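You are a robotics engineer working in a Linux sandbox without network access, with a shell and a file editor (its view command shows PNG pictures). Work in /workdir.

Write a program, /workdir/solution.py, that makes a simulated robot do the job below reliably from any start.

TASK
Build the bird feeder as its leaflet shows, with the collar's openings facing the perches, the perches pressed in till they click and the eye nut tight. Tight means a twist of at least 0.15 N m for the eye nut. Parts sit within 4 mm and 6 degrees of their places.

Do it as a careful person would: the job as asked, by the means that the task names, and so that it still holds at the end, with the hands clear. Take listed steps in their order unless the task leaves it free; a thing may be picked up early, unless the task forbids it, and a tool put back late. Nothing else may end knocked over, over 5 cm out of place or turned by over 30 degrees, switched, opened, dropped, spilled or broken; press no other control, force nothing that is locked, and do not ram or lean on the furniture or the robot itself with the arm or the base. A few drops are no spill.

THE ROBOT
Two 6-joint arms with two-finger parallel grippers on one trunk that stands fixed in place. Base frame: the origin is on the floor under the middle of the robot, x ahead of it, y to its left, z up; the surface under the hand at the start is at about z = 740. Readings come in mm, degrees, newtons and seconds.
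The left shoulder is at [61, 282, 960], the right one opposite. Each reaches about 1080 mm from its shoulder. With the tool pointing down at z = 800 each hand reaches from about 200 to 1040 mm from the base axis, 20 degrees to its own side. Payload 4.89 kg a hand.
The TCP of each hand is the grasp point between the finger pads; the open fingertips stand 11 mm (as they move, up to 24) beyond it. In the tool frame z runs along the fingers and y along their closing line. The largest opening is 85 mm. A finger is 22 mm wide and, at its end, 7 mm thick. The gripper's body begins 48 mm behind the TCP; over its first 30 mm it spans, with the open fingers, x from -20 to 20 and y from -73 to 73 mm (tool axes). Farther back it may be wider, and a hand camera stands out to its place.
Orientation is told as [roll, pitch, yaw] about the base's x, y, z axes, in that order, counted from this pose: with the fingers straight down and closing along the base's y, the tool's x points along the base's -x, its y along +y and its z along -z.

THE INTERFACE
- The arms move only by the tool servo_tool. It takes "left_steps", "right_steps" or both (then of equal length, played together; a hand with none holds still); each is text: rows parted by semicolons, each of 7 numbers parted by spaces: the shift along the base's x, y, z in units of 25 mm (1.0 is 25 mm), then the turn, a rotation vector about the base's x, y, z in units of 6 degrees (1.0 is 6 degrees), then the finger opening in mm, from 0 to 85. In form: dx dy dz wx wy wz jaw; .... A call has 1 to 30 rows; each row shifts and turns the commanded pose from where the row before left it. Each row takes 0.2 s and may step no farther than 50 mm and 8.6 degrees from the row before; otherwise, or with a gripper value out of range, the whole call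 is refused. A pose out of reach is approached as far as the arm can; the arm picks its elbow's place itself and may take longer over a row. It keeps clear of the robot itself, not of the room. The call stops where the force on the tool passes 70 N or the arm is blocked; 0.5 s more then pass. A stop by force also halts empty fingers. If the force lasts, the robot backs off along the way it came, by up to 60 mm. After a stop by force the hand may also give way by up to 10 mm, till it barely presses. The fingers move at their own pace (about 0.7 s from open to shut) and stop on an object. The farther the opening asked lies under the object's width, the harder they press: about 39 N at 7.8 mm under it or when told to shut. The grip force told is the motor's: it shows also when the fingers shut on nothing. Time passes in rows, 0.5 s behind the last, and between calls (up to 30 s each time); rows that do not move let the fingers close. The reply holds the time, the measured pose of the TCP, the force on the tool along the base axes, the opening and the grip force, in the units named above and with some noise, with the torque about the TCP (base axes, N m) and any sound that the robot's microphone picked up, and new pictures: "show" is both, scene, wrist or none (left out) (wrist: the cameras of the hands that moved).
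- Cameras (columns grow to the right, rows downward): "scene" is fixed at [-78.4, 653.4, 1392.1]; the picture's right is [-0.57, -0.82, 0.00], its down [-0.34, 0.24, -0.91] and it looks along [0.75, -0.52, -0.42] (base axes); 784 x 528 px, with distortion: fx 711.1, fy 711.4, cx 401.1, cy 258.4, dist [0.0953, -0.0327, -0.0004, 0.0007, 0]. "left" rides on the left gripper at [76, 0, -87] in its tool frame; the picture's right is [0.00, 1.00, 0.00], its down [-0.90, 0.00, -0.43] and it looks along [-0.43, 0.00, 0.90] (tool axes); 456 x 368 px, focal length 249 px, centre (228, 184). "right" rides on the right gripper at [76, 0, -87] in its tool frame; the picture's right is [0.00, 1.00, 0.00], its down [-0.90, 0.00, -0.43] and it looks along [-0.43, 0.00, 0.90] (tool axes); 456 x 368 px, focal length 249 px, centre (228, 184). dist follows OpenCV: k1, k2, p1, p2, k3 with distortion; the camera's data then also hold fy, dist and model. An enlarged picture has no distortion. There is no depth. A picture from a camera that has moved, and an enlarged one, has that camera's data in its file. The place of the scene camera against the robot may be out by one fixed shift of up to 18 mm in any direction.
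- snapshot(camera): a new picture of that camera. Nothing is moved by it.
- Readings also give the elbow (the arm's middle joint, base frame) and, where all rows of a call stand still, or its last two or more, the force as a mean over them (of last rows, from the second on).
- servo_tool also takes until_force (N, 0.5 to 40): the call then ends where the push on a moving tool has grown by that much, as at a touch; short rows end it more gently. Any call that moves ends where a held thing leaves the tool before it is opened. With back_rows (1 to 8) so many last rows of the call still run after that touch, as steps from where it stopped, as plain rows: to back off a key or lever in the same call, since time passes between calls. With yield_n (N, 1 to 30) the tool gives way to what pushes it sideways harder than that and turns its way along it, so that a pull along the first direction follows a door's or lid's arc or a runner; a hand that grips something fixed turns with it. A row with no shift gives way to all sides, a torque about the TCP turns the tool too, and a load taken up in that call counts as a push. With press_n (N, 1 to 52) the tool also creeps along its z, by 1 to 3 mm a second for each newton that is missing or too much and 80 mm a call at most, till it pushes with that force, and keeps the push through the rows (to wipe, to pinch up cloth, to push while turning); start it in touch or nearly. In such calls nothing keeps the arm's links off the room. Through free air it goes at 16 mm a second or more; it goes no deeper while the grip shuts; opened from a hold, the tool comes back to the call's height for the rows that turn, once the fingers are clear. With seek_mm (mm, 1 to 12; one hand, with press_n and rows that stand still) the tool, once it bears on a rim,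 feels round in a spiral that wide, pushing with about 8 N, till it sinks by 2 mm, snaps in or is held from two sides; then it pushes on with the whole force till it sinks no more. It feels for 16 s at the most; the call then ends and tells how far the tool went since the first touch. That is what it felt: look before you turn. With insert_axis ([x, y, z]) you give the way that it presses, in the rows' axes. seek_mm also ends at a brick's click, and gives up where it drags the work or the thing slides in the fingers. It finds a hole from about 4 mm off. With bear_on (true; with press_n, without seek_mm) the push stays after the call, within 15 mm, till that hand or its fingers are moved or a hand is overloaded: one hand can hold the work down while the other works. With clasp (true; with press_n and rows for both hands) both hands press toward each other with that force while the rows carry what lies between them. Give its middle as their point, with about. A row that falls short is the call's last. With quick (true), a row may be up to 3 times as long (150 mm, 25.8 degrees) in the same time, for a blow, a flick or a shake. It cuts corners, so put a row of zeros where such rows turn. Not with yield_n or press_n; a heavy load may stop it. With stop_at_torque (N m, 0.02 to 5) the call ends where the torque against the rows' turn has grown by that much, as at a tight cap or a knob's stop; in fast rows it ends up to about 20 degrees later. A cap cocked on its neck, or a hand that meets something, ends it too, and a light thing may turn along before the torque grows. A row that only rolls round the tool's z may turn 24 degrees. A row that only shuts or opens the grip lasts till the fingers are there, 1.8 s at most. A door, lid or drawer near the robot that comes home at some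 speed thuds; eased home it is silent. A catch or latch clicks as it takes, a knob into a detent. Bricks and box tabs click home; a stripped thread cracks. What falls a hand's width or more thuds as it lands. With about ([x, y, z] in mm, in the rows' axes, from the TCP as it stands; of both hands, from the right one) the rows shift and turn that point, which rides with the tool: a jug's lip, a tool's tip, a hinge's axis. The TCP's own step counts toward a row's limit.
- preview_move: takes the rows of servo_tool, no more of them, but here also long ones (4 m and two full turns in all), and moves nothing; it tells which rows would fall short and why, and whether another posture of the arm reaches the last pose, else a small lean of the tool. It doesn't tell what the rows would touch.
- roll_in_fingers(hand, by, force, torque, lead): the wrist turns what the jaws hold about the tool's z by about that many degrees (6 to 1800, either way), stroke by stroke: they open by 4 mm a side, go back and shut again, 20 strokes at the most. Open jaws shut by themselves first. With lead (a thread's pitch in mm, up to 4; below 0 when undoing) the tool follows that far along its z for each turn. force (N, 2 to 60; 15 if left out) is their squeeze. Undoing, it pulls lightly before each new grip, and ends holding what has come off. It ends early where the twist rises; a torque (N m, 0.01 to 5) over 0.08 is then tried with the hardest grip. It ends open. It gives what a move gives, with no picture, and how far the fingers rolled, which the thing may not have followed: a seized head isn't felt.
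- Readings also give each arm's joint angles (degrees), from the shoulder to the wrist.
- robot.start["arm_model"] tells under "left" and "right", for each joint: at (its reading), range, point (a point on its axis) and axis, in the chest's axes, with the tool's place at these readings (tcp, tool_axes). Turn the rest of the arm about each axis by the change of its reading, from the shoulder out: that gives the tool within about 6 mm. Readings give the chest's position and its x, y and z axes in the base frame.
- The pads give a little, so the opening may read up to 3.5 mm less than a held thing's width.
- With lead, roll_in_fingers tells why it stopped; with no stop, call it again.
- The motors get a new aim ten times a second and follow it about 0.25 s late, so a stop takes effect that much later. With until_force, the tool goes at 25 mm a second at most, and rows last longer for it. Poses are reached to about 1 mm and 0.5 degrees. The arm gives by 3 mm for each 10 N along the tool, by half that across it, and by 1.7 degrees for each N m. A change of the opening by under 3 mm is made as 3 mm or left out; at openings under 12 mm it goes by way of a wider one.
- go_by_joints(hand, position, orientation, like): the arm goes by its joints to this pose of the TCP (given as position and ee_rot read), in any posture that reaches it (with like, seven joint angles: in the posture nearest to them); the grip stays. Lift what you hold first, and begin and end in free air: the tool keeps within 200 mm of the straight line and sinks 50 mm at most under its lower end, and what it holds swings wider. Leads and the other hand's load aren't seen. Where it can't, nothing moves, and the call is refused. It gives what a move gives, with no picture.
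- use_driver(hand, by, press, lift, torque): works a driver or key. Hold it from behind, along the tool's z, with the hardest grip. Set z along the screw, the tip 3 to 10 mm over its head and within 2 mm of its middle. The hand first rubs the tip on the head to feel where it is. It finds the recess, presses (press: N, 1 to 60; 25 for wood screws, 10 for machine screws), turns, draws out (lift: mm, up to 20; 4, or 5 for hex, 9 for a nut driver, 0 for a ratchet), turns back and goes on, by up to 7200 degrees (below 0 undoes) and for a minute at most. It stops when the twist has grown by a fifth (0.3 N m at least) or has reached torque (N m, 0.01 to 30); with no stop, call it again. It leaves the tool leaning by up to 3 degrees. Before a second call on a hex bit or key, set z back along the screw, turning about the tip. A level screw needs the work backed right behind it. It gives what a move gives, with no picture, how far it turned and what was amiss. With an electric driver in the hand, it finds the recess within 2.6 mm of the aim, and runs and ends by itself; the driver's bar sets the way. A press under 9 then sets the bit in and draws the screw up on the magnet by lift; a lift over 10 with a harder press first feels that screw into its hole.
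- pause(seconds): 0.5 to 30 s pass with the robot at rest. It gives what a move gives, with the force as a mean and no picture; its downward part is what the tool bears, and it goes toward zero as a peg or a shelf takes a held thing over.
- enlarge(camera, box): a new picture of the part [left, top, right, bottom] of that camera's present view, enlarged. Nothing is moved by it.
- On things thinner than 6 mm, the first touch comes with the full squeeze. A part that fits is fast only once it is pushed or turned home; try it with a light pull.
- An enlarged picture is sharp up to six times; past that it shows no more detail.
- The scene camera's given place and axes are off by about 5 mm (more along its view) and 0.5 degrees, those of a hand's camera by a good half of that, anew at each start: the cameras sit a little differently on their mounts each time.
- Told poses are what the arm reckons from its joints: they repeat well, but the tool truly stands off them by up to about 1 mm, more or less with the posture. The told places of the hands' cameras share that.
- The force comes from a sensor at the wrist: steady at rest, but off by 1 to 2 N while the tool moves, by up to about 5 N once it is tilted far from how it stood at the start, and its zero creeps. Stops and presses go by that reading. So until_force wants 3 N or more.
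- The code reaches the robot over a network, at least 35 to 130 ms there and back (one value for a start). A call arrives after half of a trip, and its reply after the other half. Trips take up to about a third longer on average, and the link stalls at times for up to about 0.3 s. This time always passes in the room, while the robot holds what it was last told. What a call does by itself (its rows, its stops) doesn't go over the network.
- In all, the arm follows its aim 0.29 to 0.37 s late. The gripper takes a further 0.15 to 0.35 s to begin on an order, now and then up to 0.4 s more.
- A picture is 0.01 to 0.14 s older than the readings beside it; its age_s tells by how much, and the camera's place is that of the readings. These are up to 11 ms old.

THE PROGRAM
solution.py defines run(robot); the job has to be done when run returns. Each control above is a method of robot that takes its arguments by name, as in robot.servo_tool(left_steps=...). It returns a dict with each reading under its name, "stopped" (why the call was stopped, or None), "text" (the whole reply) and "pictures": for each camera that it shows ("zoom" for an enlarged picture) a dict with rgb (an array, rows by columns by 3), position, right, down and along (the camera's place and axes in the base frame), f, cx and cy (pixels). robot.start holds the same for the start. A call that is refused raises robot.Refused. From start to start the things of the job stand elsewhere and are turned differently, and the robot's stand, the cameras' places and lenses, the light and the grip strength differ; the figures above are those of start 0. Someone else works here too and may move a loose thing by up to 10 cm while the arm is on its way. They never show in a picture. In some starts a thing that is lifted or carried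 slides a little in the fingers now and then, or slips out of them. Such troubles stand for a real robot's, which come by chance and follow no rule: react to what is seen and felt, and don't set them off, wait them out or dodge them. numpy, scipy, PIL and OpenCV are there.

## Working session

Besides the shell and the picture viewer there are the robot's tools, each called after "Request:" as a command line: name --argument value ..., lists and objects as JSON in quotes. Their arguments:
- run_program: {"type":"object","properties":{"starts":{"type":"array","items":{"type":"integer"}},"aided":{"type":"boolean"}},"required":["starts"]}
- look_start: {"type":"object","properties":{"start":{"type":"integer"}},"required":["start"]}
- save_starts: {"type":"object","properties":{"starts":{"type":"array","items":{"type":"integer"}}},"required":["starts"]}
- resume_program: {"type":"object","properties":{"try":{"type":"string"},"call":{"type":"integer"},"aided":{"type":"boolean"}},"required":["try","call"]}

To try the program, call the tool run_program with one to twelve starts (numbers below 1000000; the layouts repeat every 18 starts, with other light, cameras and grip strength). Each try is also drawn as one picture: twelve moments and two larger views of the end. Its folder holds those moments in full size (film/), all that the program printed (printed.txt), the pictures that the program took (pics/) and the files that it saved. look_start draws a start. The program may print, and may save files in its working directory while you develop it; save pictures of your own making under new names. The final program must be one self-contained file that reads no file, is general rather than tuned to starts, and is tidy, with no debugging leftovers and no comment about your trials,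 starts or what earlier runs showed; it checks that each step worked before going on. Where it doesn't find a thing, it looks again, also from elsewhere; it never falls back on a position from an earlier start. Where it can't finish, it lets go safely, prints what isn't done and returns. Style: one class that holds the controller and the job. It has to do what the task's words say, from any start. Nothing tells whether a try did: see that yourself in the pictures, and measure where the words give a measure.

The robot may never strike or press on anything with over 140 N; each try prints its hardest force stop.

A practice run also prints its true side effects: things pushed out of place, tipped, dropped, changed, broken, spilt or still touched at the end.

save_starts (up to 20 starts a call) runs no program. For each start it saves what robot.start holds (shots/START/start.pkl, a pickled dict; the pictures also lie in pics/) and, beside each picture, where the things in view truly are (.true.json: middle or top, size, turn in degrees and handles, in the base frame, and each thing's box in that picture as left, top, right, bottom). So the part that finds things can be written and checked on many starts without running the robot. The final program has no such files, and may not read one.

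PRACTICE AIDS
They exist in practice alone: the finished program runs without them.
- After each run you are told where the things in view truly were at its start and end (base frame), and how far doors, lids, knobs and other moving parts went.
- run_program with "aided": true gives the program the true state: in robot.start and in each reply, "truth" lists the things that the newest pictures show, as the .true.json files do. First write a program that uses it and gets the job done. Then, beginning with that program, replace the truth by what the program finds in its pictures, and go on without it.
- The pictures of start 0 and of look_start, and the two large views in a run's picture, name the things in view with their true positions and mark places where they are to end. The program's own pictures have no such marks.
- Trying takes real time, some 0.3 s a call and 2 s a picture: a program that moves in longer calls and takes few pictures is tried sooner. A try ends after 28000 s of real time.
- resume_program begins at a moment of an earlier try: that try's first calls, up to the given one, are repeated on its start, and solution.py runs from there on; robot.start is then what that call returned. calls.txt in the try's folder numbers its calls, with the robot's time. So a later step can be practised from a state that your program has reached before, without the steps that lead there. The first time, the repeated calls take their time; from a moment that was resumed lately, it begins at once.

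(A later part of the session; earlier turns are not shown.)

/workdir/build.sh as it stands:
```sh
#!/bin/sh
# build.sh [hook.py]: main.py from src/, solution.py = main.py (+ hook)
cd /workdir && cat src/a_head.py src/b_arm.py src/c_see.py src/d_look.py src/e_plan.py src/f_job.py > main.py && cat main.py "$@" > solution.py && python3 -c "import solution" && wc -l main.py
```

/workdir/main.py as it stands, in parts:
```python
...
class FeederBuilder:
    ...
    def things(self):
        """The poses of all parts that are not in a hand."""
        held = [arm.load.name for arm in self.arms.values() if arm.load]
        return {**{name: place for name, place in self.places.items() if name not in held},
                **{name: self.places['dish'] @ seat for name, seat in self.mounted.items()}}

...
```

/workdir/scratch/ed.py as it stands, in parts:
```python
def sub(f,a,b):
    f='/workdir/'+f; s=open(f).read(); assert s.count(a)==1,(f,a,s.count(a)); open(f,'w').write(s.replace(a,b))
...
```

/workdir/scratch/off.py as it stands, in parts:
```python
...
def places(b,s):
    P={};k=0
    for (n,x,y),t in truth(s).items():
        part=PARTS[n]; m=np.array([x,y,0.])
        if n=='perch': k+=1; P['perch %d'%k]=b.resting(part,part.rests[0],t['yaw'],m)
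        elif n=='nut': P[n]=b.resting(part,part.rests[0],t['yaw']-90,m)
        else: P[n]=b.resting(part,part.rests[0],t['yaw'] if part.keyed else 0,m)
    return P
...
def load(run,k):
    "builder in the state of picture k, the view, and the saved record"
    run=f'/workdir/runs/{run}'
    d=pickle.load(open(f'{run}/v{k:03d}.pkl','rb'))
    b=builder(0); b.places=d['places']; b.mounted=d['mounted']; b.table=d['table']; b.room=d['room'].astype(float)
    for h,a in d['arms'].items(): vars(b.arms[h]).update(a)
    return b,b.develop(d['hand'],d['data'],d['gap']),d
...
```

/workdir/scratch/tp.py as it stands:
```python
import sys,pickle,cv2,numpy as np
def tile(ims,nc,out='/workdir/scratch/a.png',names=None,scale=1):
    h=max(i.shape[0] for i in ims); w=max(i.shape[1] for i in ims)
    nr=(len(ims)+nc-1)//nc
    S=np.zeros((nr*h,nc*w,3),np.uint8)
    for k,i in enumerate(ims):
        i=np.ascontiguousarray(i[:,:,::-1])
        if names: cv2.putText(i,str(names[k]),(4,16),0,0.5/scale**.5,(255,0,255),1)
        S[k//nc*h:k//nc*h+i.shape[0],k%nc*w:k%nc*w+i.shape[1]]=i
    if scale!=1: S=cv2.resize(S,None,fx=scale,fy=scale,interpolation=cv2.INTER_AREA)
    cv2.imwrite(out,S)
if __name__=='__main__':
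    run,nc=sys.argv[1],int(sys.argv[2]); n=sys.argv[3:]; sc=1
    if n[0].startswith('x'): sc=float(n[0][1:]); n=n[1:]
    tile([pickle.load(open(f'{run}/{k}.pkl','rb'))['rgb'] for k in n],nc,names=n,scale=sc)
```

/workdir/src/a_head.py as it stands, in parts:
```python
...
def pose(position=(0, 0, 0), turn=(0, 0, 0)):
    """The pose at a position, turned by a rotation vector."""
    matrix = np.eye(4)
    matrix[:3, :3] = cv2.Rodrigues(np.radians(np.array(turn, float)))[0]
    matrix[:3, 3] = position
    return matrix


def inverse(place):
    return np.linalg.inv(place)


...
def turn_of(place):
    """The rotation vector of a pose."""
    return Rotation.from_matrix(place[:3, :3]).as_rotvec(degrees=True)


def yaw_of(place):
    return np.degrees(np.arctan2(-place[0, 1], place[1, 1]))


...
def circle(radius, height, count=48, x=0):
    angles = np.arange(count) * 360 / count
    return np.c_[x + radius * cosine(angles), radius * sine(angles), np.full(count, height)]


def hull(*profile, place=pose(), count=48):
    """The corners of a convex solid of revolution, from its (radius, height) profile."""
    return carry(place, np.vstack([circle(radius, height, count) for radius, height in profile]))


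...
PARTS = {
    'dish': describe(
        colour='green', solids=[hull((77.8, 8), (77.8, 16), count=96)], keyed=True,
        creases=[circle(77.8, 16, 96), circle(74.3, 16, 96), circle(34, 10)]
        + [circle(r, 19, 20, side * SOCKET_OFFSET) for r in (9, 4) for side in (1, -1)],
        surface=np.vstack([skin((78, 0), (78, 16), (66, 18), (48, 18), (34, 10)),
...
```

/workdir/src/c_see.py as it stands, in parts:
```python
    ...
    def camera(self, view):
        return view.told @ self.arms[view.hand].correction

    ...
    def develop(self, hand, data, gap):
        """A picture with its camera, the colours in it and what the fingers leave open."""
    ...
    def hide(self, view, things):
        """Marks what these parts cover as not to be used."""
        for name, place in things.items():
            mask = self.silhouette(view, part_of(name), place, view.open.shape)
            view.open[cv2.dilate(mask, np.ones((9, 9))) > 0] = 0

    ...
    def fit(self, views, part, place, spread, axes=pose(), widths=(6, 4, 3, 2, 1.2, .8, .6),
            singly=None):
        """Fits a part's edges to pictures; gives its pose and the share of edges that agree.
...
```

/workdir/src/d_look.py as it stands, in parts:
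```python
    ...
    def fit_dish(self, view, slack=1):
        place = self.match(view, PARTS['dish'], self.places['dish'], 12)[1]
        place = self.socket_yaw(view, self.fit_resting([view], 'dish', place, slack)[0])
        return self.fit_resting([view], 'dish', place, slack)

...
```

```bash
cd /workdir; cat src/e_plan.py
```

```text
    # ---- Planning

    def opening(self, name, place):
        """The width across which a part is gripped as it lies, and the opening to come with."""
        width = part_of(name).width
        if place[2, 2] < .9:
            width = {'nut': 25, 'perch': 60}.get(name.split()[0], width)
        return width, min(width + 24, 85)

    def grasps(self, name, place):
        """Tool poses that take a part as it lies, each with a cost and the height to come from."""
        part, (width, opening) = part_of(name), self.opening(name, place)
        axis, top = place[:3, 2], carry(place, part.surface)[:, 2].max()
        if axis[2] > .9:
            yaws = yaw_of(place) + np.array([90, -90]) if part.flat else np.arange(-150, 151, 15)
            options = [(.4 * rank, yaw, lean) for yaw in yaws for rank, lean in enumerate(part.leans)]
        else:
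            heading = np.degrees(np.arctan2(axis[1], axis[0]))
            options = [(0, heading + turn, lean) for turn in (0, 180)
                       for lean in (-50, -44, -36, -20, 0, 20, 36, 44)]
        for cost, yaw, lean in options:
            corner = 11 * sine(abs(lean))
            if axis[2] > .9:
                depth = part.depth
                point = carry(place, (0, 0, part.floor + depth * cosine(lean) + corner))
            else:
                point = carry(place, (0, 0, part.waist))
                headroom = point[2] - self.table - 1.8 - corner
                depth = np.clip(headroom / cosine(lean), 5, 9)
                point[2] += max(depth * cosine(lean) - headroom, 0)
            tool = tool_pose(point, (0, -lean, wrapped(yaw))) @ pose((0, 0, depth - fingertip(width)))
            yield cost, tool, top + 12 - (point[2] - depth * cosine(lean) - corner)

    def holding(self, name, grip, goal):
        """The tool pose that holds a part at a goal. On the table it may be left to tip upright."""
        tool = goal @ inverse(grip)
        _, pitch, yaw = angles_of(tool)
        up = tool[2, :3]
        lean = np.degrees(np.arctan2(-up[0], -up[2]))
        allowed = np.clip(lean, -48, 44)
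        if lean == allowed:
            return tool
        if abs(lean - allowed) > 28 or name != 'nut':
            return None
        tool = tool_pose((0, 0, 0), (0, -allowed, yaw))
        place = tool @ grip
        tool[:3, 3] = goal[:3, 3] - (*place[:2, 3], carry(place, part_of(name).corners)[:, 2].min())
        lowest = carry(tool, [(x, 0, fingertip(25)) for x in (-11, 11)])[:, 2].min()
        return raised(tool, max(self.table + 1.5 - lowest, 0))

    def plan(self, name, place, goals, hands=HANDS):
        """The easiest way to take a part from a pose to one of the goals, or None.

        A goal is a cost, a pose of the part and the height from which it is lowered there.
        """
        width, opening = self.opening(name, place)
        cloud, best, known = self.obstacles(name), None, {}
        picks = [(cost + self.strain(hand, tool, opening, cloud, rise), hand, tool, rise)
                 for cost, tool, rise in self.grasps(name, place) for hand in hands]
        for cost, hand, tool, rise in sorted(picks, key=lambda pick: pick[0]):
            grip = inverse(tool) @ place
            for extra, goal, drop in goals:
                if cost + extra >= (best.cost if best else np.inf):
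                    continue
                there = self.holding(name, grip, goal)
                if there is None or (name == 'nut' and drop > 25 and there[2, 2] > -.99):
                    continue
                key = (hand, *np.round(np.r_[there[:3, 3] / 2, angles_of(there)]))
                if key not in known:
                    known[key] = self.strain(hand, there, self.letting_go(name, width), cloud, drop)
                total = cost + extra + known[key] + abs(yaw_of(there) - yaw_of(tool)) / 150
                if total < (best.cost if best else np.inf):
                    best = SimpleNamespace(cost=total, hand=hand, tool=tool, rise=rise, goal=goal,
                                           drop=drop, final=True)
        return best

    @staticmethod
    def letting_go(name, width):
        """The opening with which a part is let go."""
        return width + (8 if name.startswith('perch') else 14)

    def seats(self, name):
        """The goals that are a part's place in the feeder."""
        part, dish = part_of(name), self.places['dish']
        drop = part.entry - part.seat + (25 if part.entry == ROD_TIP else 35)
        places = [dish @ pose((0, 0, part.seat))]
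        if name.startswith('perch'):
            taken = [seat[0, 3] for other, seat in self.mounted.items() if other.startswith('perch')]
            places = [places[0] @ pose((x, 0, 0)) for x in (SOCKET_OFFSET, -SOCKET_OFFSET)
                      if not any(x * other > 0 for other in taken)]
        yaws = yaw_of(dish) + np.array([0, 180]) if part.keyed else np.arange(-180, 180, 15)
        return [(0, pose(place[:3, 3], (0, 0, yaw)), drop) for place in places for yaw in yaws]

    def mounting(self, name, place, hands=HANDS):
        """The easiest way to take a part from a pose straight to its place in the feeder."""
        if place[2, 2] < .9 and not name.startswith('perch'):
            return None
        if name == 'nut':
            hands = [hand for hand in hands if self.screwing_room(hand, self.places['dish']) > 8]
        return self.plan(name, place, self.seats(name), hands)

    def screwing_room(self, hand, dish):
        """The reach that an arm has to spare with its tool upright over the rod."""
        return self.links(hand, tool_pose(carry(dish, (0, 0, ROD_TIP + 60)), (0, 0, 0)))[0]

    def free_spots(self, name):
        """Points of the table where a part has room, each with how much."""
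        part = part_of(name)
        spots = self.cells[self.room > part.radius + 25]
        cloud = self.obstacles(name)[::3, :2]
        room = np.array([np.linalg.norm(cloud - spot, axis=1).min() for spot in spots]) - part.radius
        return np.c_[spots, np.full(len(spots), self.table)], room

    def staging(self, name):
        """A way to set a part down on the table so that it is easier to take."""
        part, place = part_of(name), self.places[name]
        spots, room = self.free_spots(name)
        users = [hand for hand in HANDS
                 if name != 'nut' or self.screwing_room(hand, self.places['dish']) > 8] or HANDS
        distances = np.array([np.linalg.norm(spots - self.arms[hand].base, axis=1) for hand in users])
        costs = (np.linalg.norm(spots - place[:3, 3], axis=1) / 250 + 40 / np.clip(room, 1, 90)
                 + np.maximum(distances.min(0) - 790, 0) / 40
                 + np.maximum(distances.max(0) - 870, 0) / 80)
        chosen = []
        for index in np.argsort(costs):
            if room[index] > 25 and len(chosen) < 8 and all(
                    np.linalg.norm(spots[index] - spot) > 50 for spot in chosen):
                chosen.append(spots[index])
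        for spot in chosen:
            yaws = np.arange(-180, 180, 15 if place[2, 2] > .9 else 30)
            goals = [(0, pose(spot, (0, 0, yaw)), 25) for yaw in yaws]
            if part.keyed or part.flat:
                ways = [self.mounting(name, goal) for _, goal, _ in goals[:len(goals) // 2:2]]
                ways = [way for way in ways for _ in range(2)][:len(goals) // 2] * 2
                goals = [(way.cost, *goal[1:]) for way, goal in zip(ways, goals) if way]
            elif not self.mounting(name, goals[0][1]):
                continue
            way = self.plan(name, place, goals)
            if way:
                return way
        if place[2, 2] < .9:
            rest = (np.degrees(np.arccos(place[2, 2])), 0, 0)
            return self.plan(name, place, [
                (rank / 2 + abs(yaw - 180) / 30, self.resting(part, rest, yaw, spot), 25)
                for rank, spot in enumerate(chosen) for yaw in range(120, 241, 15)])
        return None

    def next_move(self, name):
        """The way to a part's place in the feeder, or first to a better place on the table."""
        way = self.mounting(name, self.places[name])
        if not (way and way.cost < 9) and not name.startswith('perch'):
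            other = self.staging(name)
            if other and not (way and way.cost < other.cost):
                other.final = False
                return other
        return way

    def can_finish(self, dish):
        """Goes through the job in thought: whether it can be done with the dish at a pose."""
        if max(self.screwing_room(hand, dish) for hand in HANDS) < 20:
            return False
        known = self.places, self.mounted
        self.places, self.mounted = {**self.places, 'dish': dish}, dict(self.mounted)
        try:
            for name in [name for name in ORDER if name in self.places]:
                for _ in range(3):
                    way = self.next_move(name)
                    if not way or way.cost > 8:
                        return False
                    self.places[name] = way.goal
                    if way.final:
                        break
                self.mounted[name] = inverse(dish) @ self.places.pop(name)
            return True
        finally:
            self.places, self.mounted = known

    def dish_goal(self):
        """The nearest free pose of the dish in which the arms can finish the feeder, or None."""
        dish = self.places['dish']
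        options = sorted(
            ((np.linalg.norm(spot - dish[:3, 3]) / 40 + abs(turn) / 30 + 10 / room, turn, spot)
             for spot, room in zip(*self.free_spots('dish')) for turn in (0, -25, 25, -55, 55, 90)
             if room > 12 and max(self.screwing_room(hand, pose(spot)) for hand in HANDS) > 26),
            key=lambda option: option[0])
        tried = []
        for _, turn, spot in options:
            if len(tried) < 50 and not any(
                    turn == other and np.linalg.norm(spot - there) < 35 for other, there in tried):
                tried.append((turn, spot))
                goal = pose(spot, (0, 0, yaw_of(dish) + turn))
                if self.plan('dish', dish, [(0, goal, 15)]) and self.can_finish(goal):
                    return goal
        return pose(tried[0][1], (0, 0, yaw_of(dish))) if tried else None
```

```bash
cd /workdir; cat src/f_job.py; cat dev/hook.py; cat scratch/off.py scratch/ed.py scratch/show.py
```

```text
    # ---- Handling

    def take(self, name, way):
        """Grips a part that has just been measured, and lifts it."""
        hand, part, place = way.hand, part_of(name), self.places[name]
        arm, (width, opening) = self.arms[hand], self.opening(name, place)
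        arm.jaw = opening
        self.travel(hand, raised(way.tool, way.rise))
        view = self.close_up(hand, name, place)
        seen, agreeing = self.fit([view], part, place, (3, 3, .5, .2, .2, 2))
        if agreeing < .25 or np.linalg.norm((seen - place)[:3, 3]) > 3:
            raise RuntimeError(f'the {name} is not where it was')
        if not self.glide(hand, way.tool, 5, 1, until_force=7):
            if np.linalg.norm((self.measured(hand) - way.tool)[:3, 3]) > 3:
                raise RuntimeError(f'the fingers met something on the way to the {name}')
        self.set_jaw(hand, 0)
        self.set_jaw(hand, 0)
        if not width - min(4.5, width / 2) < self.gap(hand) < width + 3:
            raise RuntimeError(f'the fingers did not get hold of the {name}')
        grip = inverse(self.measured(hand)) @ place
        grip[1, 3] -= carry(grip, (0, 0, part.floor))[1]
        arm.load = SimpleNamespace(name=name, grip=grip, width=self.gap(hand))
        arm.load.seen = self.see_load(hand, grip, 2)[0]
        self.move(hand, raised(arm.aim, 8 if name == 'dish' else 18), 6)

    def lower(self, hand, tool, beyond=3):
        """Lowers the tool to a pose till it touches; tells how far above the pose it stayed."""
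        arm = self.arms[hand]
        free = self.measured(hand)[2, 3] - tool[2, 3] < 14 or self.glide(
            hand, raised(tool, 6), 4, until_force=6)
        if free:
            self.glide(hand, raised(tool, -beyond), 1.5, 1, until_force=4)
        self.check_hold(hand)
        arm.aim[:3, 3] = self.measured(hand)[:3, 3]
        return arm.aim[2, 3] - tool[2, 3]

    def let_go(self, hand, rise):
        """Opens the fingers and lifts them clear."""
        arm = self.arms[hand]
        load, arm.load = arm.load, None
        self.set_jaw(hand, self.letting_go(load.name, load.width))
        self.move(hand, raised(arm.aim, rise), 15, 2)

    def set_down(self, name, way):
        """Sets the held part down on the table."""
        hand, part = way.hand, part_of(name)
        load = self.arms[hand].load
        tool = self.holding(name, load.grip, way.goal)
        self.travel(hand, raised(tool, way.drop))
        self.lower(hand, tool)
        place = self.measured(hand) @ load.grip
        rest = min(part.rests, key=lambda rest: abs(cosine(rest[0]) - way.goal[2, 2]))
        self.places[name] = self.resting(part, rest, yaw_of(place), carry(place, part.middle))
        top = carry(self.places[name], part.surface)[:, 2].max()
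        self.let_go(hand, top + 40 - tool[2, 3])

    def insert(self, name, way):
        """Lowers the held part to its place in the feeder, feeling for the way if it is stopped."""
        hand, part = way.hand, part_of(name)
        arm, seat = self.arms[hand], inverse(self.places['dish']) @ way.goal
        self.travel(hand, raised(way.goal @ inverse(arm.load.grip), way.drop))
        self.follow_load(hand)
        self.follow_dish(hand)
        goal = self.places['dish'] @ seat
        tool = pose(goal[:3, 3], (0, 0, yaw_of(goal))) @ inverse(arm.load.grip)
        if np.linalg.norm(turn_of(tool @ inverse(arm.aim))) < 1.2:
            tool[:3, :3] = arm.aim[:3, :3]
        self.move(hand, raised(tool, part.entry - part.seat + 6), 10)
        held = (self.measured(hand)[:3, :3] @ arm.load.grip[:3, 3])
        tool[:3, 3] = goal[:3, 3] - held
        self.move(hand, raised(tool, part.entry - part.seat + 4), 10)
        offsets = [(0, 0, 0)] + [point for radius, count in ((1.4, 6), (2.8, 10))
                                 for point in circle(radius, 0, count)]
        for offset in offsets:
            aim = pose(offset) @ tool
            if offset is not offsets[0]:
                self.move(hand, raised(arm.aim, 4), 4, 0)
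                self.move(hand, raised(aim, arm.aim[2, 3] - aim[2, 3]), 4)
            short = self.lower(hand, aim)
            print(f'   {name}: offset {np.round(offset, 1)} short {short:.1f}', self.force(hand))
            if short < 2.5:
                return seat
        raise RuntimeError(f'the {name} does not go in')

    def press(self, hand, limit):
        """Presses straight down till a click is heard or the force reaches a limit."""
        arm, start = self.arms[hand], self.measured(hand)[2, 3]
        self.sounds.clear()
        for _ in range(40):
            self.glide(hand, raised(arm.aim, -1.2), 1.2, 2)
            force = self.force(hand)[2]
            print('   press', round(self.measured(hand)[2, 3] - start, 1), self.force(hand), self.sounds[-1])
            if any('snap' in sound or 'click' in sound for sound in self.sounds):
                return True
            if force > limit or start - self.measured(hand)[2, 3] > 6:
                break
        return False

    def click_home(self, name, hand):
        """Presses a perch home: in the grip, and if that is too weak, with the fingertips."""
        arm = self.arms[hand]
        clicked = self.press(hand, 20)
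        self.move(hand, raised(self.measured(hand), 0), 3)
        self.let_go(hand, 45)
        if clicked:
            return
        place = self.places['dish'] @ self.mounted[name]
        bar, cloud = carry(place, (0, 0, 36)), self.obstacles(name)
        options = [(self.strain(hand, tool, 0, cloud, 30) + lean / 8, hand, tool)
                   for yaw in range(-150, 151, 10) for lean in (6, 12, 18, 25)
                   for tool in [tool_pose(bar, (0, -lean, yaw)) @ pose((0, 0, -fingertip(0)))]]
        cost, hand, tool = min(options, key=lambda option: option[0])
        if cost == np.inf:
            raise RuntimeError(f'the {name} cannot be pressed')
        arm.jaw = 0
        self.travel(hand, raised(tool, 15))
        self.lower(hand, tool, 4)
        clicked = self.press(hand, 52)
        self.move(hand, raised(self.measured(hand), 30), 10)
        if not clicked:
            raise RuntimeError(f'the {name} does not click')

    def screw(self, hand):
        """Turns the nut down by half turns, pressing so that the feeder does not turn along."""
        arm = self.arms[hand]
        bearing = np.degrees(np.arctan2(*(self.places['dish'][:3, 3] - arm.base)[1::-1]))
        start = self.measured(hand)[2, 3]
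        for stroke in range(20):
            yaw = yaw_of(arm.aim)
            angle = min(yaw - bearing + 130, 180) if stroke == 0 else 180
            count = int(angle / 7.5) + 1
            free = self.servo(hand, [(0, 0, 0, 0, 0, -angle / count)] * count, press_n=8,
                              stop_at_torque=.12)
            arm.aim = self.measured(hand)
            print('   stroke', stroke, round(arm.aim[2, 3] - start, 1), self.force(hand),
                  self.reading[hand + '_wrist_torque'], self.reading[hand + '_ee_rot'], self.gap(hand),
                  self.reading['stopped'], self.sounds[-1])
            if not free:
                break
            self.set_jaw(hand, 42)
            self.move(hand, tool_pose(arm.aim[:3, 3] + (0, 0, 1), (0, 0, yaw_of(arm.aim) + 180)))
            self.set_jaw(hand, 0)
            self.set_jaw(hand, 0)
        for _ in range(12):
            self.servo(hand, [(0, 0, 0, 0, 0, -1)] * 3 + [np.zeros(6)] * 2, press_n=12)
            torque = self.reading[hand + '_wrist_torque']
            print('   tight', self.force(hand), torque, self.reading[hand + '_ee_rot'], self.gap(hand),
                  self.sounds[-1])
            if torque[2] > .3:
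                break
        arm.aim = self.measured(hand)
        self.let_go(hand, 50)

    # ---- The job

    def persist(self, step, *arguments, tries=4):
        """Runs a step again, after clearing the hands, as long as something gets in its way."""
        for left in reversed(range(tries)):
            try:
                return step(*arguments)
            except RuntimeError as trouble:
                print(f'Trouble: {trouble}.')
                self.clear_hands()
                if not left:
                    raise

    def clear_hands(self):
        """Puts down what a hand holds and lifts the fingers clear."""
        for hand, arm in self.arms.items():
            if arm.load:
                raise NotImplementedError('holding')
            if arm.aim[2, 3] < self.table + 240:
                self.set_jaw(hand, max(arm.jaw, self.gap(hand) + 10))
                self.glide(hand, self.within_reach(
                    hand, raised(arm.aim, self.table + 240 - arm.aim[2, 3])), 20)

    def decide(self, name, planner):
        """Plans a move of a part, and plans it again once the hand has had a close look."""
        if name not in self.places:
            self.survey()
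        if name not in self.places:
            raise RuntimeError(f'the {name} is not to be seen')
        way, measured = planner(name), []
        for _ in HANDS:
            hand = way.hand if way else min(HANDS, key=lambda hand: np.linalg.norm(
                self.places[name][:3, 3] - self.arms[hand].base))
            if hand in measured:
                break
            self.measure(hand, name)
            way, measured = planner(name), measured + [hand]
        if not way:
            raise RuntimeError(f'the arms find no way to take the {name}')
        return way

    def place_dish(self):
        """Moves the dish if the arms could not finish the feeder where it stands."""
        goal = None if self.can_finish(self.places['dish']) else self.dish_goal()
        if goal is not None:
            way = self.decide('dish', lambda name: self.plan(name, self.places[name], [(0, goal, 15)]))
            self.take('dish', way)
            self.set_down('dish', way)
            self.measure(way.hand, 'dish')

    def mount(self, name):
        """Takes a part, by way of the table if it has to be gripped anew, and fits it."""
        for _ in range(5):
            way = self.decide(name, self.next_move)
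            self.take(name, way)
            if way.final:
                break
            self.set_down(name, way)
        else:
            raise RuntimeError(f'the {name} cannot be gripped as it has to be')
        self.mounted[name] = self.insert(name, way)
        del self.places[name]
        if name.startswith('perch'):
            self.click_home(name, way.hand)
        elif name == 'nut':
            self.screw(way.hand)
        else:
            self.let_go(way.hand, way.drop)

    def build(self):
        try:
            self.survey()
            table = np.mean([self.persist(self.calibrate, hand) for hand in HANDS])
            for name in self.places.keys() - {'dish'}:
                self.places[name] = raised(self.places[name], table - self.table)
            self.table = table
            self.persist(self.place_dish)
            for name in ORDER:
                self.persist(self.mount, name, tries=6)
                print(f'Fitted the {name}.')
            print('The feeder is built.')
        except RuntimeError:
            print('Not done:', ', '.join(name for name in ORDER if name not in self.mounted))
        for hand in HANDS:
            self.park(hand)


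def run(robot):
    FeederBuilder(robot).build()


# ======== development hook (not part of the final program)
import pickle, sys, time, traceback
np.set_printoptions(precision=1, suppress=True, linewidth=200)
NAMES = {'feeder dish': 'dish', 'seed cone': 'cone', 'port collar': 'collar', 'perch': 'perch', 'seed tube': 'tube',
         'tube top': 'top', 'rain roof': 'roof', 'eye nut': 'nut'}
class Proxy:
    def __init__(s, robot):
        s.robot = robot; s.start = robot.start; s.Refused = robot.Refused; s.last = None; s.calls = 0
    def __getattr__(s, name):
        f = getattr(s.robot, name)
        def call(**kw):
            s.last = f(**kw); s.calls += 1
            h = s.last.get('heard')
            if h: print('   HEARD', h, 'call', s.calls)
            return s.last
        return call
class Debug(FeederBuilder):
    count = 0
    def develop(self, hand, data, gap):
        stack = [f.name for f in traceback.extract_stack()[:-2] if f.name not in ('persist', 'build', 'run', '<module>')]
        self.truth = self.robot.last.get('truth') or []
        pickle.dump(dict(hand=hand, data=dict(data), gap=gap, truth=self.truth, stack=stack[-5:], places=self.places, mounted=self.mounted,
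                         arms={h: vars(a) for h, a in self.arms.items()}, table=self.table, room=self.room.astype(np.float16), call=self.robot.calls),
                    open('v%03d.pkl' % self.count, 'wb'))
        self.count += 1
        return super().develop(hand, data, gap)
    def error(self, part, place):
        kind = [k for k, p in PARTS.items() if p is part][0]
        mid = carry(place, (0, 0, {'dish': 89, 'perch': 18, 'nut': 20.7}.get(kind, part.middle[2])))
        near = [t for t in self.truth if NAMES.get(t['name']) == kind]
        tilt = np.degrees(np.arccos(np.clip(place[2, 2], -1, 1)))
        text = '%s at %s yaw %.1f tilt %.1f' % (kind, mid, yaw_of(place), tilt)
        if near:
            t = min(near, key=lambda t: np.linalg.norm(mid - t['centre']))
            text += ' ERR %s dyaw %.1f truetilt %s' % (mid - t['centre'], wrapped(yaw_of(place) - t['yaw'], 90), t['tilt'])
        return text
    def fit(self, views, part, place, *a, **k):
        out, agreeing = super().fit(views, part, place, *a, **k)
        who = '/'.join(f.name for f in traceback.extract_stack()[-3:-1])
        print('   v%03d %s fit %.2f moved %s' % (self.count - 1, who, agreeing, (out - place)[:3, 3]), self.error(part, out))
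        return out, agreeing
    def arch_yaw(self, views, place):
        out, sure = super().arch_yaw(views, place)
        print('   arch %.2f' % sure, self.error(PARTS['collar'], out))
        return out, sure
    def survey(self, *a):
        super().survey(*a)
        print('survey', {n: (*np.round(p[:2, 3]).astype(int).tolist(), 'U' if p[2, 2] > .9 else 'L') for n, p in self.places.items()}, len(self.clutter))
    def calibrate(self, h):
        z = super().calibrate(h); a = self.arms[h]
        print('calib', h, a.correction[:3, 3], np.round(turn_of(a.correction), 2).tolist(), 'table %.1f' % z)
        return z
    def take(self, name, way):
        print('TAKE', name, way.hand, 'cost %.1f' % way.cost, angles_of(way.tool), 'goal', way.goal[:3, 3], 'call', self.robot.calls, 't', self.reading['time_s'])
        super().take(name, way)
        print('   gap', self.gap(way.hand))
def run(robot):
    t = time.time()
    Debug(Proxy(robot)).build()
    print('real time %.0f' % (time.time() - t))
import sys,json,glob,pickle,time
sys.path.insert(0,'/workdir'); sys.path.insert(0,'/workdir/scratch')
from main import *
from tp import tile
np.set_printoptions(precision=2,suppress=True,linewidth=200)
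NAMES={'feeder dish':'dish','seed cone':'cone','port collar':'collar','perch':'perch','seed tube':'tube','tube top':'top','rain roof':'roof','eye nut':'nut'}
def start(s): return pickle.load(open(f'/workdir/shots/{s}/start.pkl','rb'))
def builder(s): return FeederBuilder(SimpleNamespace(start=start(s)))
def truth(s):
    T={}
    for f in glob.glob(f'/workdir/shots/{s}/pics/*.true.json'):
        d=json.load(open(f)); L=d if isinstance(d,list) else d.get('things',d)
        for t in L:
            if t['name'] in NAMES: T[(NAMES[t['name']],t['centre'][0],t['centre'][1])]=t
    return T
def places(b,s):
    P={};k=0
    for (n,x,y),t in truth(s).items():
        part=PARTS[n]; m=np.array([x,y,0.])
        if n=='perch': k+=1; P['perch %d'%k]=b.resting(part,part.rests[0],t['yaw'],m)
        elif n=='nut': P[n]=b.resting(part,part.rests[0],t['yaw']-90,m)
        else: P[n]=b.resting(part,part.rests[0],t['yaw'] if part.keyed else 0,m)
    return P
def draw(b,view,rgb,things,s=1,creases=True):
    im=cv2.resize(rgb,None,fx=s,fy=s,interpolation=cv2.INTER_CUBIC)
    op=cv2.resize(view.open,None,fx=s,fy=s)>.5; im[~op]=im[~op]*.6+np.array([0,0,100])
    for n,T in things.items():
        X=b.contour(view,part_of(n),T,creases)[0]
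        for u in b.project(view,X): cv2.circle(im,tuple(np.round(((u+.5)*s-.5)*8).astype(int)),6,(255,0,255),-1,cv2.LINE_AA,3)
    return im
_B={}
def load(run,k):
    "builder in the state of picture k, the view, and the saved record"
    run=f'/workdir/runs/{run}'
    d=pickle.load(open(f'{run}/v{k:03d}.pkl','rb'))
    b=builder(0); b.places=d['places']; b.mounted=d['mounted']; b.table=d['table']; b.room=d['room'].astype(float)
    for h,a in d['arms'].items(): vars(b.arms[h]).update(a)
    return b,b.develop(d['hand'],d['data'],d['gap']),d
def paint(v):
    C={'green':(0,170,0),'red':(255,0,0),'yellow':(255,255,0),'black':(0,0,0),'pale':(200,220,255),'wood':(130,100,70)}
    im=sum(v.colours[k][...,None]*np.array(c) for k,c in C.items())
    return np.clip(im*(0.4+0.6*v.open[...,None]),0,255).astype(np.uint8)
def sub(f,a,b):
    f='/workdir/'+f; s=open(f).read(); assert s.count(a)==1,(f,a,s.count(a)); open(f,'w').write(s.replace(a,b))
def method(f,name,text):
    "replace a whole method"
    import re
    f='/workdir/'+f; s=open(f).read()
    m=re.search(r'(    @staticmethod\n)?    def %s\(.*?(?=\n    def |\n    @staticmethod|\n    # ----|\n\ndef |\Z)'%name,s,re.S); assert m,name
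    open(f,'w').write(s[:m.start()]+(text.strip('\n')+'\n' if text.strip() else '')+s[m.end()+(0 if text.strip() else 1):]+('\n' if m.end()==len(s) else ''))
from off import *
# show.py RUN k:name ...   draws the truth-free state of the program on its pictures
run=sys.argv[1]; ims=[]; N=[]
for a in sys.argv[2:]:
    k,_,n=a.partition(':'); b,v,d=load(run,int(k)); th=b.things(); arm=b.arms[v.hand]
    if arm.load: th[arm.load.name]=v.tool@arm.load.grip
    ims.append(draw(b,v,d['data']['rgb'],{m:T for m,T in th.items() if n and m.startswith(n)},1) if n!='raw' else d['data']['rgb']); N.append(a+' '+d['stack'][-2 if len(d['stack'])>1 else -1])
tile(ims,min(4,len(ims)),names=N,scale=.9 if len(ims)>3 else 1)
```

```bash
cd /workdir; ls runs; cat scratch/t_plan.py; cat scratch/tp.py
```

```text
002_start1
003_start1
004_start1
005_start1
006_start1
007_start1
008_start1
009_start1
010_start1
011_start1
012_start1
013_start5
014_start1
014_start11
014_start14
014_start4
015_start10
from off import *
import main
def fmt(way):
    return '%s[%.1f p(%d,%d)]'%(way.hand[0],way.cost,angles_of(way.tool)[2],-angles_of(way.tool)[1])
for s in ([int(a) for a in sys.argv[1:]] or range(18)):
    b=builder(s); b.places=places(b,s); b.find_block()
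    top=((b.cells[...,0]>615)&(b.cells[...,0]<1080)&(b.cells[...,1]>-560)&(b.cells[...,1]<370)).astype(np.uint8)
    b.room=10*cv2.distanceTransform(top,cv2.DIST_L2,5)
    t=time.time(); out=[]
    if not b.can_finish(b.places['dish']):
        g=b.dish_goal()
        out.append('DISH d%.0f t%.0f ok%d'%(np.linalg.norm((g-b.places['dish'])[:2,3]),wrapped(yaw_of(g)-yaw_of(b.places['dish'])),b.can_finish(g))); b.places['dish']=g
    for n in ORDER:
        o=n+':'
        for k in range(4):
            w=b.next_move(n)
            if not w: o+='FAIL'; break
            if w.final: o+=fmt(w); break
            o+='S'+fmt(w)+'d%.0f>'%np.linalg.norm((w.goal-b.places[n])[:2,3]); b.places[n]=w.goal
        if n=='nut' or not w or w.cost>5 or k: out.append(o)
        if w: b.mounted[n]=inverse(b.places['dish'])@w.goal
        del b.places[n]
    print(s,'%.0fs'%(time.time()-t),*out,flush=True)
import sys,pickle,cv2,numpy as np
def tile(ims,nc,out='/workdir/scratch/a.png',names=None,scale=1):
    h=max(i.shape[0] for i in ims); w=max(i.shape[1] for i in ims)
    nr=(len(ims)+nc-1)//nc
    S=np.zeros((nr*h,nc*w,3),np.uint8)
    for k,i in enumerate(ims):
        i=np.ascontiguousarray(i[:,:,::-1])
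        if names: cv2.putText(i,str(names[k]),(4,16),0,0.5/scale**.5,(255,0,255),1)
        S[k//nc*h:k//nc*h+i.shape[0],k%nc*w:k%nc*w+i.shape[1]]=i
    if scale!=1: S=cv2.resize(S,None,fx=scale,fy=scale,interpolation=cv2.INTER_AREA)
    cv2.imwrite(out,S)
if __name__=='__main__':
    run,nc=sys.argv[1],int(sys.argv[2]); n=sys.argv[3:]; sc=1
    if n[0].startswith('x'): sc=float(n[0][1:]); n=n[1:]
    tile([pickle.load(open(f'{run}/{k}.pkl','rb'))['rgb'] for k in n],nc,names=n,scale=sc)
```

```bash
cd /workdir; cat runs/015_start10/printed.txt | cut -c1-200 | head -80
```

```text
survey {'dish': (826, -89, 'U'), 'cone': (821, 33, 'U'), 'collar': (733, -223, 'U'), 'perch 1': (744, 176, 'U'), 'perch 2': (818, 190, 'U'), 'tube': (972, -253, 'U'), 'top': (945, 55, 'U'), 'roof': (7
   v007 measure fit 0.97 moved [-0.8 -0.2  4.4] dish at [826.3 -82.9 833.4] yaw 2.1 tilt 0.3 ERR [1.3 2.1 4.4] dyaw 0.1 truetilt 0
   v007 measure fit 0.92 moved [-0.1  0.5  0.1] dish at [826.2 -82.3 833.5] yaw 2.1 tilt 0.3 ERR [1.2 2.7 4.5] dyaw 0.1 truetilt 0
   v008 measure fit 0.60 moved [-1.1 -3.8  2.9] dish at [825.5 -86.2 836.4] yaw 2.7 tilt 0.5 ERR [ 0.5 -1.2  7.4] dyaw 0.7 truetilt 0
   v009 measure fit 0.58 moved [-0.5  0.5  0.1] dish at [825.3 -85.2 836.4] yaw 2.9 tilt 0.5 ERR [ 0.3 -0.2  7.4] dyaw 0.9 truetilt 0
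   v010 measure fit 0.58 moved [ 0.6  0.2 -1.5] dish at [825.9 -84.8 835. ] yaw 3.2 tilt 0.6 ERR [0.9 0.2 6. ] dyaw 1.2 truetilt 0
   v012 measure fit 0.99 moved [ 0.4  1.2 -6. ] dish at [826.2 -86.9 828.9] yaw 4.0 tilt 0.5 ERR [ 1.2 -1.9 -0.1] dyaw 2.0 truetilt 0
   v012 measure fit 0.98 moved [ 0.  -0.1 -0.4] dish at [826.2 -87.  828.6] yaw 1.7 tilt 0.5 ERR [ 1.2 -2.  -0.4] dyaw -0.3 truetilt 0
   v013 measure fit 0.92 moved [-1.   1.2  1.8] dish at [825.1 -85.8 830.3] yaw 1.9 tilt 0.4 ERR [ 0.1 -0.8  1.3] dyaw -0.1 truetilt 0
   v014 measure fit 0.91 moved [ 0.6  1.1 -0.5] dish at [825.4 -84.7 829.8] yaw 2.2 tilt 0.3 ERR [0.4 0.3 0.8] dyaw 0.2 truetilt 0
   v015 measure fit 0.92 moved [-0.  0. -0.] dish at [825.3 -84.7 829.8] yaw 2.2 tilt 0.2 ERR [0.3 0.3 0.8] dyaw 0.2 truetilt 0
calib left [ 0.2 -7.1 -1.5] [-1.89, -0.42, 0.21] table 743.4
calib right [ 1.5 -1.  -2.4] [0.01, 0.07, -0.35] table 743.4
   v017 measure fit 0.88 moved [ 0.4  0.1 -0.9] cone at [817.1  37.3 756.5] yaw 1.3 tilt 0.7 ERR [-0.9  0.3  2.5] dyaw -0.7 truetilt 0
   v019 measure fit 0.97 moved [ 1.6  0.5 -2.7] cone at [818.1  36.7 753.8] yaw 3.0 tilt 0.6 ERR [ 0.1 -0.3 -0.2] dyaw 1.0 truetilt 0
TAKE cone left cost 3.3 [  0. -43. -30.] goal [825.1 -84.9 746.8] call 50 t 85.7
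   v020 take fit 0.96 moved [-4.6  3.8 -0.7] cone at [813.5  40.7 753.1] yaw 4.1 tilt 0.9 ERR [-4.5  3.7 -0.9] dyaw 2.1 truetilt 0
Trouble: the cone is not where it was.
   v022 measure fit 0.89 moved [ 0.1 -0.3 -0.8] cone at [816.8  37.3 756.6] yaw 0.9 tilt 0.7 ERR [-1.2  0.3  2.6] dyaw -1.1 truetilt 0
   v024 measure fit 0.99 moved [ 1.3  0.5 -3. ] cone at [818.3  37.  753.6] yaw 3.3 tilt 0.5 ERR [ 0.3  0.  -0.4] dyaw 1.3 truetilt 0
TAKE cone left cost 3.4 [  0. -43. -30.] goal [825.1 -84.9 746.8] call 65 t 115.9
   v025 take fit 0.97 moved [-4.8  3.3 -0.4] cone at [813.4  40.4 753.2] yaw 4.5 tilt 0.9 ERR [-4.6  3.4 -0.8] dyaw 2.5 truetilt 0
Trouble: the cone is not where it was.
   v027 measure fit 0.88 moved [ 0.   0.4 -0.8] cone at [816.8  37.6 756.6] yaw 0.9 tilt 0.7 ERR [-1.2  0.6  2.6] dyaw -1.1 truetilt 0
   v029 measure fit 0.98 moved [ 1.4  0.2 -2.8] cone at [818.4  36.9 753.8] yaw 2.1 tilt 0.5 ERR [ 0.4 -0.1 -0.2] dyaw 0.1 truetilt 0
TAKE cone left cost 3.3 [  0. -43. -30.] goal [825.1 -84.9 746.8] call 81 t 147.2
   v030 take fit 0.97 moved [-4.9  3.5 -0.4] cone at [813.4  40.5 753.4] yaw 2.2 tilt 0.9 ERR [-4.6  3.5 -0.6] dyaw 0.2 truetilt 0
Trouble: the cone is not where it was.
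   v032 measure fit 0.89 moved [ 0.3  0.3 -0.8] cone at [817.   37.6 756.6] yaw 2.1 tilt 0.7 ERR [-1.   0.6  2.6] dyaw 0.1 truetilt 0
   v034 measure fit 0.99 moved [ 1.3  0.1 -2.9] cone at [818.5  36.9 753.8] yaw 3.5 tilt 0.5 ERR [ 0.5 -0.1 -0.2] dyaw 1.5 truetilt 0
TAKE cone left cost 3.3 [  0. -43. -30.] goal [825.1 -84.9 746.8] call 96 t 177.8
   v035 take fit 0.97 moved [-5.   3.5 -0.4] cone at [813.5  40.4 753.3] yaw 4.6 tilt 0.9 ERR [-4.5  3.4 -0.7] dyaw 2.6 truetilt 0
Trouble: the cone is not where it was.
   v037 measure fit 0.88 moved [ 0.5 -0.1 -0.9] cone at [816.9  37.4 756.5] yaw 1.8 tilt 0.7 ERR [-1.1  0.4  2.5] dyaw -0.2 truetilt 0
   v039 measure fit 0.96 moved [ 1.3  0.5 -2.7] cone at [818.5  37.  753.8] yaw 2.0 tilt 0.6 ERR [ 0.5 -0.  -0.2] dyaw 0.0 truetilt 0
TAKE cone left cost 3.3 [  0. -43. -30.] goal [825.1 -84.9 746.8] call 112 t 209.5
   v040 take fit 0.97 moved [-5.1  3.6 -0.5] cone at [813.4  40.6 753.3] yaw 1.7 tilt 0.9 ERR [-4.6  3.6 -0.7] dyaw -0.3 truetilt 0
Trouble: the cone is not where it was.
   v042 measure fit 0.89 moved [ 0.4 -0.4 -0.8] cone at [816.8  37.3 756.6] yaw -0.1 tilt 0.7 ERR [-1.2  0.3  2.6] dyaw -2.1 truetilt 0
   v044 measure fit 0.98 moved [ 1.4 -0.3 -2.9] cone at [818.3  37.  753.7] yaw -0.6 tilt 0.5 ERR [ 0.3 -0.  -0.3] dyaw -2.6 truetilt 0
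TAKE cone right cost 3.3 [ -0. -43.  30.] goal [825.1 -84.9 746.8] call 127 t 239.4
   v045 take fit 0.96 moved [ 1.   0.4 -0.2] cone at [819.2  37.3 753.5] yaw -0.8 tilt 0.4 ERR [ 1.2  0.3 -0.5] dyaw -2.8 truetilt 0
   gap 17.2
   v046 follow_load fit 0.82 moved [ 1.6  1.2 -1.1] cone at [826.6 -83.9 957. ] yaw -0.1 tilt 2.4 ERR [ 1.6  1.1 -1. ] dyaw -0.1 truetilt 1
   v047 follow_dish fit 0.94 moved [ 0.5 -0.1 -0. ] dish at [825.8 -84.8 829.8] yaw 2.0 tilt 0.2 ERR [0.8 0.2 0.8] dyaw -0.0 truetilt 0
   cone: offset [0 0 0] short -1.3 [1.9 3.2 1.8]
Fitted the cone.
   v049 measure fit 0.93 moved [ 2.2 -0.4 -4.1] collar at [ 730.7 -222.7  759.3] yaw -0.8 tilt 0.3 ERR [ 0.7  0.3 -0.7] dyaw 6.2 truetilt 0
   v050 measure fit 0.87 moved [-0.2  0.2  0.4] collar at [ 730.4 -222.5  759.7] yaw -0.3 tilt 0.4 ERR [ 0.4  0.5 -0.3] dyaw 6.7 truetilt 0
   arch 1.39 collar at [ 730.4 -222.5  759.7] yaw 84.2 tilt 0.4 ERR [ 0.4  0.5 -0.3] dyaw 1.2 truetilt 0
TAKE collar right cost 3.0 [  0. -43.  60.] goal [825.5 -85.  746.8] call 151 t 285.0
   v051 take fit 0.88 moved [ 0.6  1.2 -0.3] collar at [ 731.  -221.3  759.5] yaw 84.7 tilt 0.4 ERR [ 1.   1.7 -0.5] dyaw 1.7 truetilt 0
   gap 57.5
   v052 follow_load fit 0.85 moved [ 1.1 -0.4 -0.6] collar at [826.6 -84.9 963.3] yaw 2.0 tilt 0.0 ERR [ 0.6 -0.9  0.3] dyaw 1.0 truetilt 0
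   v053 follow_dish fit 0.94 moved [-1.3 -1.7  0.1] dish at [824.4 -86.4 829.9] yaw 2.2 tilt 0.2 ERR [ 0.4 -0.4  0.9] dyaw 0.2 truetilt 0
   collar: offset [0 0 0] short -1.4 [0.3 1.6 4.1]
Fitted the collar.
   v055 measure fit 0.93 moved [ 0.6  1.  -2.2] perch at [744.4 172.1 765.2] yaw 15.4 tilt 0.1 ERR [-0.6  0.1  1.2] dyaw 0.4 truetilt 0
   v056 measure fit 0.87 moved [ 0.7 -0.1 -2.7] perch at [745.  171.9 762.5] yaw 15.3 tilt 0.3 ERR [ 0.  -0.1 -1.5] dyaw 0.3 truetilt 0
TAKE perch 1 left cost 3.3 [  0.  -30.  -74.7] goal [766.3 -88.8 752. ] call 176 t 332.7
   v057 take fit 0.89 moved [-0.2  3.5  1.1] perch at [744.8 175.6 763.6] yaw 15.1 tilt 0.4 ERR [-0.2  3.6 -0.4] dyaw 0.1 truetilt 0
Trouble: the perch 1 is not where it was.
   v059 measure fit 0.92 moved [-0.3  0.3  1. ] perch at [744.8 172.2 763.5] yaw 15.4 tilt 0.3 ERR [-0.2  0.2 -0.5] dyaw 0.4 truetilt 0
   v060 measure fit 0.92 moved [ 0.3 -0.3 -0.8] perch at [745.1 171.9 762.7] yaw 15.4 tilt 0.4 ERR [ 0.1 -0.1 -1.3] dyaw 0.4 truetilt 0
TAKE perch 1 left cost 3.3 [ -0.  -30.  -74.6] goal [766.3 -88.8 752. ] call 186 t 348.4
   v061 take fit 0.92 moved [-0.1  4.1  0.9] perch at [744.8 176.2 763.7] yaw 15.1 tilt 0.5 ERR [-0.2  4.2 -0.3] dyaw 0.1 truetilt 0
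Trouble: the perch 1 is not where it was.
   v063 measure fit 0.91 moved [ 0.1 -0.3  0.9] perch at [744.5 172.7 763.6] yaw 15.4 tilt 0.4 ERR [-0.5  0.7 -0.4] dyaw 0.4 truetilt 0
   v064 measure fit 0.90 moved [ 0.5 -0.7 -0.9] perch at [744.9 172.  762.7] yaw 15.3 tilt 0.5 ERR [-0.1 -0.  -1.3] dyaw 0.3 truetilt 0
TAKE perch 1 left cost 3.3 [  0.  -30.  -74.7] goal [766.3 -88.8 752. ] call 197 t 365.1
   v065 take fit 0.92 moved [-0.1  3.8  0.9] perch at [744.8 175.9 763.6] yaw 15.1 tilt 0.7 ERR [-0.2  3.9 -0.4] dyaw 0.1 truetilt 0
Trouble: the perch 1 is not where it was.
   v067 measure fit 0.94 moved [-0.6 -0.4  0.8] perch at [744.6 172.5 763.5] yaw 15.5 tilt 0.6 ERR [-0.4  0.5 -0.5] dyaw 0.5 truetilt 0
   v068 measure fit 0.92 moved [ 0.4 -0.6 -0.6] perch at [744.9 171.8 763. ] yaw 15.3 tilt 0.7 ERR [-0.1 -0.2 -1. ] dyaw 0.3 truetilt 0
TAKE perch 1 left cost 3.3 [  0.  -30.  -74.7] goal [766.3 -88.8 752. ] call 208 t 381.9
   v069 take fit 0.92 moved [-0.1  4.   0.6] perch at [744.8 176.  763.6] yaw 15.1 tilt 0.8 ERR [-0.2  4.  -0.4] dyaw 0.1 truetilt 0
Trouble: the perch 1 is not where it was.
   v071 measure fit 0.96 moved [-0.4 -0.2  0.7] perch at [744.8 172.5 763.7] yaw 15.5 tilt 0.7 ERR [-0.2  0.5 -0.3] dyaw 0.5 truetilt 0
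   v072 measure fit 0.91 moved [ 0.4 -0.3 -1.2] perch at [745.2 172.2 762.4] yaw 15.3 tilt 0.8 ERR [ 0.2  0.2 -1.6] dyaw 0.3 truetilt 0
TAKE perch 1 left cost 3.3 [  0.  -30.  -74.7] goal [766.3 -88.8 752. ] call 218 t 397.5
```

```bash
cd /workdir/scratch; python3 - <<'E'
from ed import *
sub('src/a_head.py',"solids=[hull((77.8, 8), (77.8, 16), count=96)], keyed=True,\n        creases=[circle(77.8, 16, 96), circle(74.3, 16, 96), circle(34, 10)]","solids=[hull((77.8, 16), count=96)], keyed=True,\n        creases=[circle(74.3, 16, 96), circle(34, 10)]")
E
cd ..; ./build.sh; cd scratch; cat > t_cal.py <<'E'
from off import *
def cal(run,ks):
    b,v,d=load(run,ks[0]); hand=v.hand; b.arms[hand].correction=pose(); b.table=740.
    dish=PARTS['dish']; views=[];singly=[]
    for k in ks:
        dd=pickle.load(open(f'/workdir/runs/{run}/v{k:03d}.pkl','rb'))
        v=b.develop(hand,dd['data'],dd['gap']); b.hide(v,{n:p for n,p in b.things().items() if n!='dish'}); views.append(v)
        place,ag=b.fit_dish(v,6); print(k,place[:3,3],turn_of(place),'%.2f'%ag)
        singly.append(inverse(b.camera(v))@place); b.places['dish']=place
    level = pose(place[:3, 3], (0, 0, yaw_of(place)))
    P,ag=b.fit(views, dish, level, (9, 9, 9, .1, .1, 5),widths=[.8] * 5, singly=singly)
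    c=b.arms[hand].correction
    print(hand,P[:3,3],turn_of(P),'%.2f'%ag,'corr',c[:3,3],turn_of(c),[t['centre'] for t in d['truth'] if 'dish' in t['name']])
if __name__=='__main__':
    cal('015_start10',[7,8,9,10]); cal('015_start10',[12,13,14,15])
E
python3 t_cal.py
```

```text
1370 main.py
7 [826.05 -82.03 744.05] [-0.17 -0.04  2.37] 0.97
8 [823.42 -80.96 742.63] [-0.16  0.08  2.26] 0.94
9 [820.64 -83.78 742.23] [-0.21 -0.    2.33] 0.94
10 [821.84 -84.06 744.04] [-0.    0.12  2.35] 0.97
left [824.73 -85.09 740.52] [-0.11  0.01  2.66] 0.95 corr [-3.83 -0.25  4.3 ] [-0.03  0.37 -0.1 ] [[825.0, -85.0, 829.0]]
12 [825.54 -87.33 739.13] [-0.06 -0.01  1.78] 0.98
13 [826.65 -87.39 740.66] [ 0.14 -0.11  1.71] 0.94
14 [828.2  -83.6  740.26] [0.08 0.14 1.99] 0.95
15 [827.27 -83.78 738.95] [0.09 0.08 1.91] 0.98
right [825.04 -84.87 740.72] [-0.12 -0.01  2.12] 0.96 corr [ 1.54 -1.21 -2.55] [-0.02  0.05 -0.31] [[825.0, -85.0, 829.0]]
```

```bash
cd /workdir; ./build.sh dev/hook.py; cd scratch; (timeout 1500 python3 t_plan.py > plan.txt 2>&1 &) ; sleep 1; echo ok
```

```text
1370 main.py
ok
```

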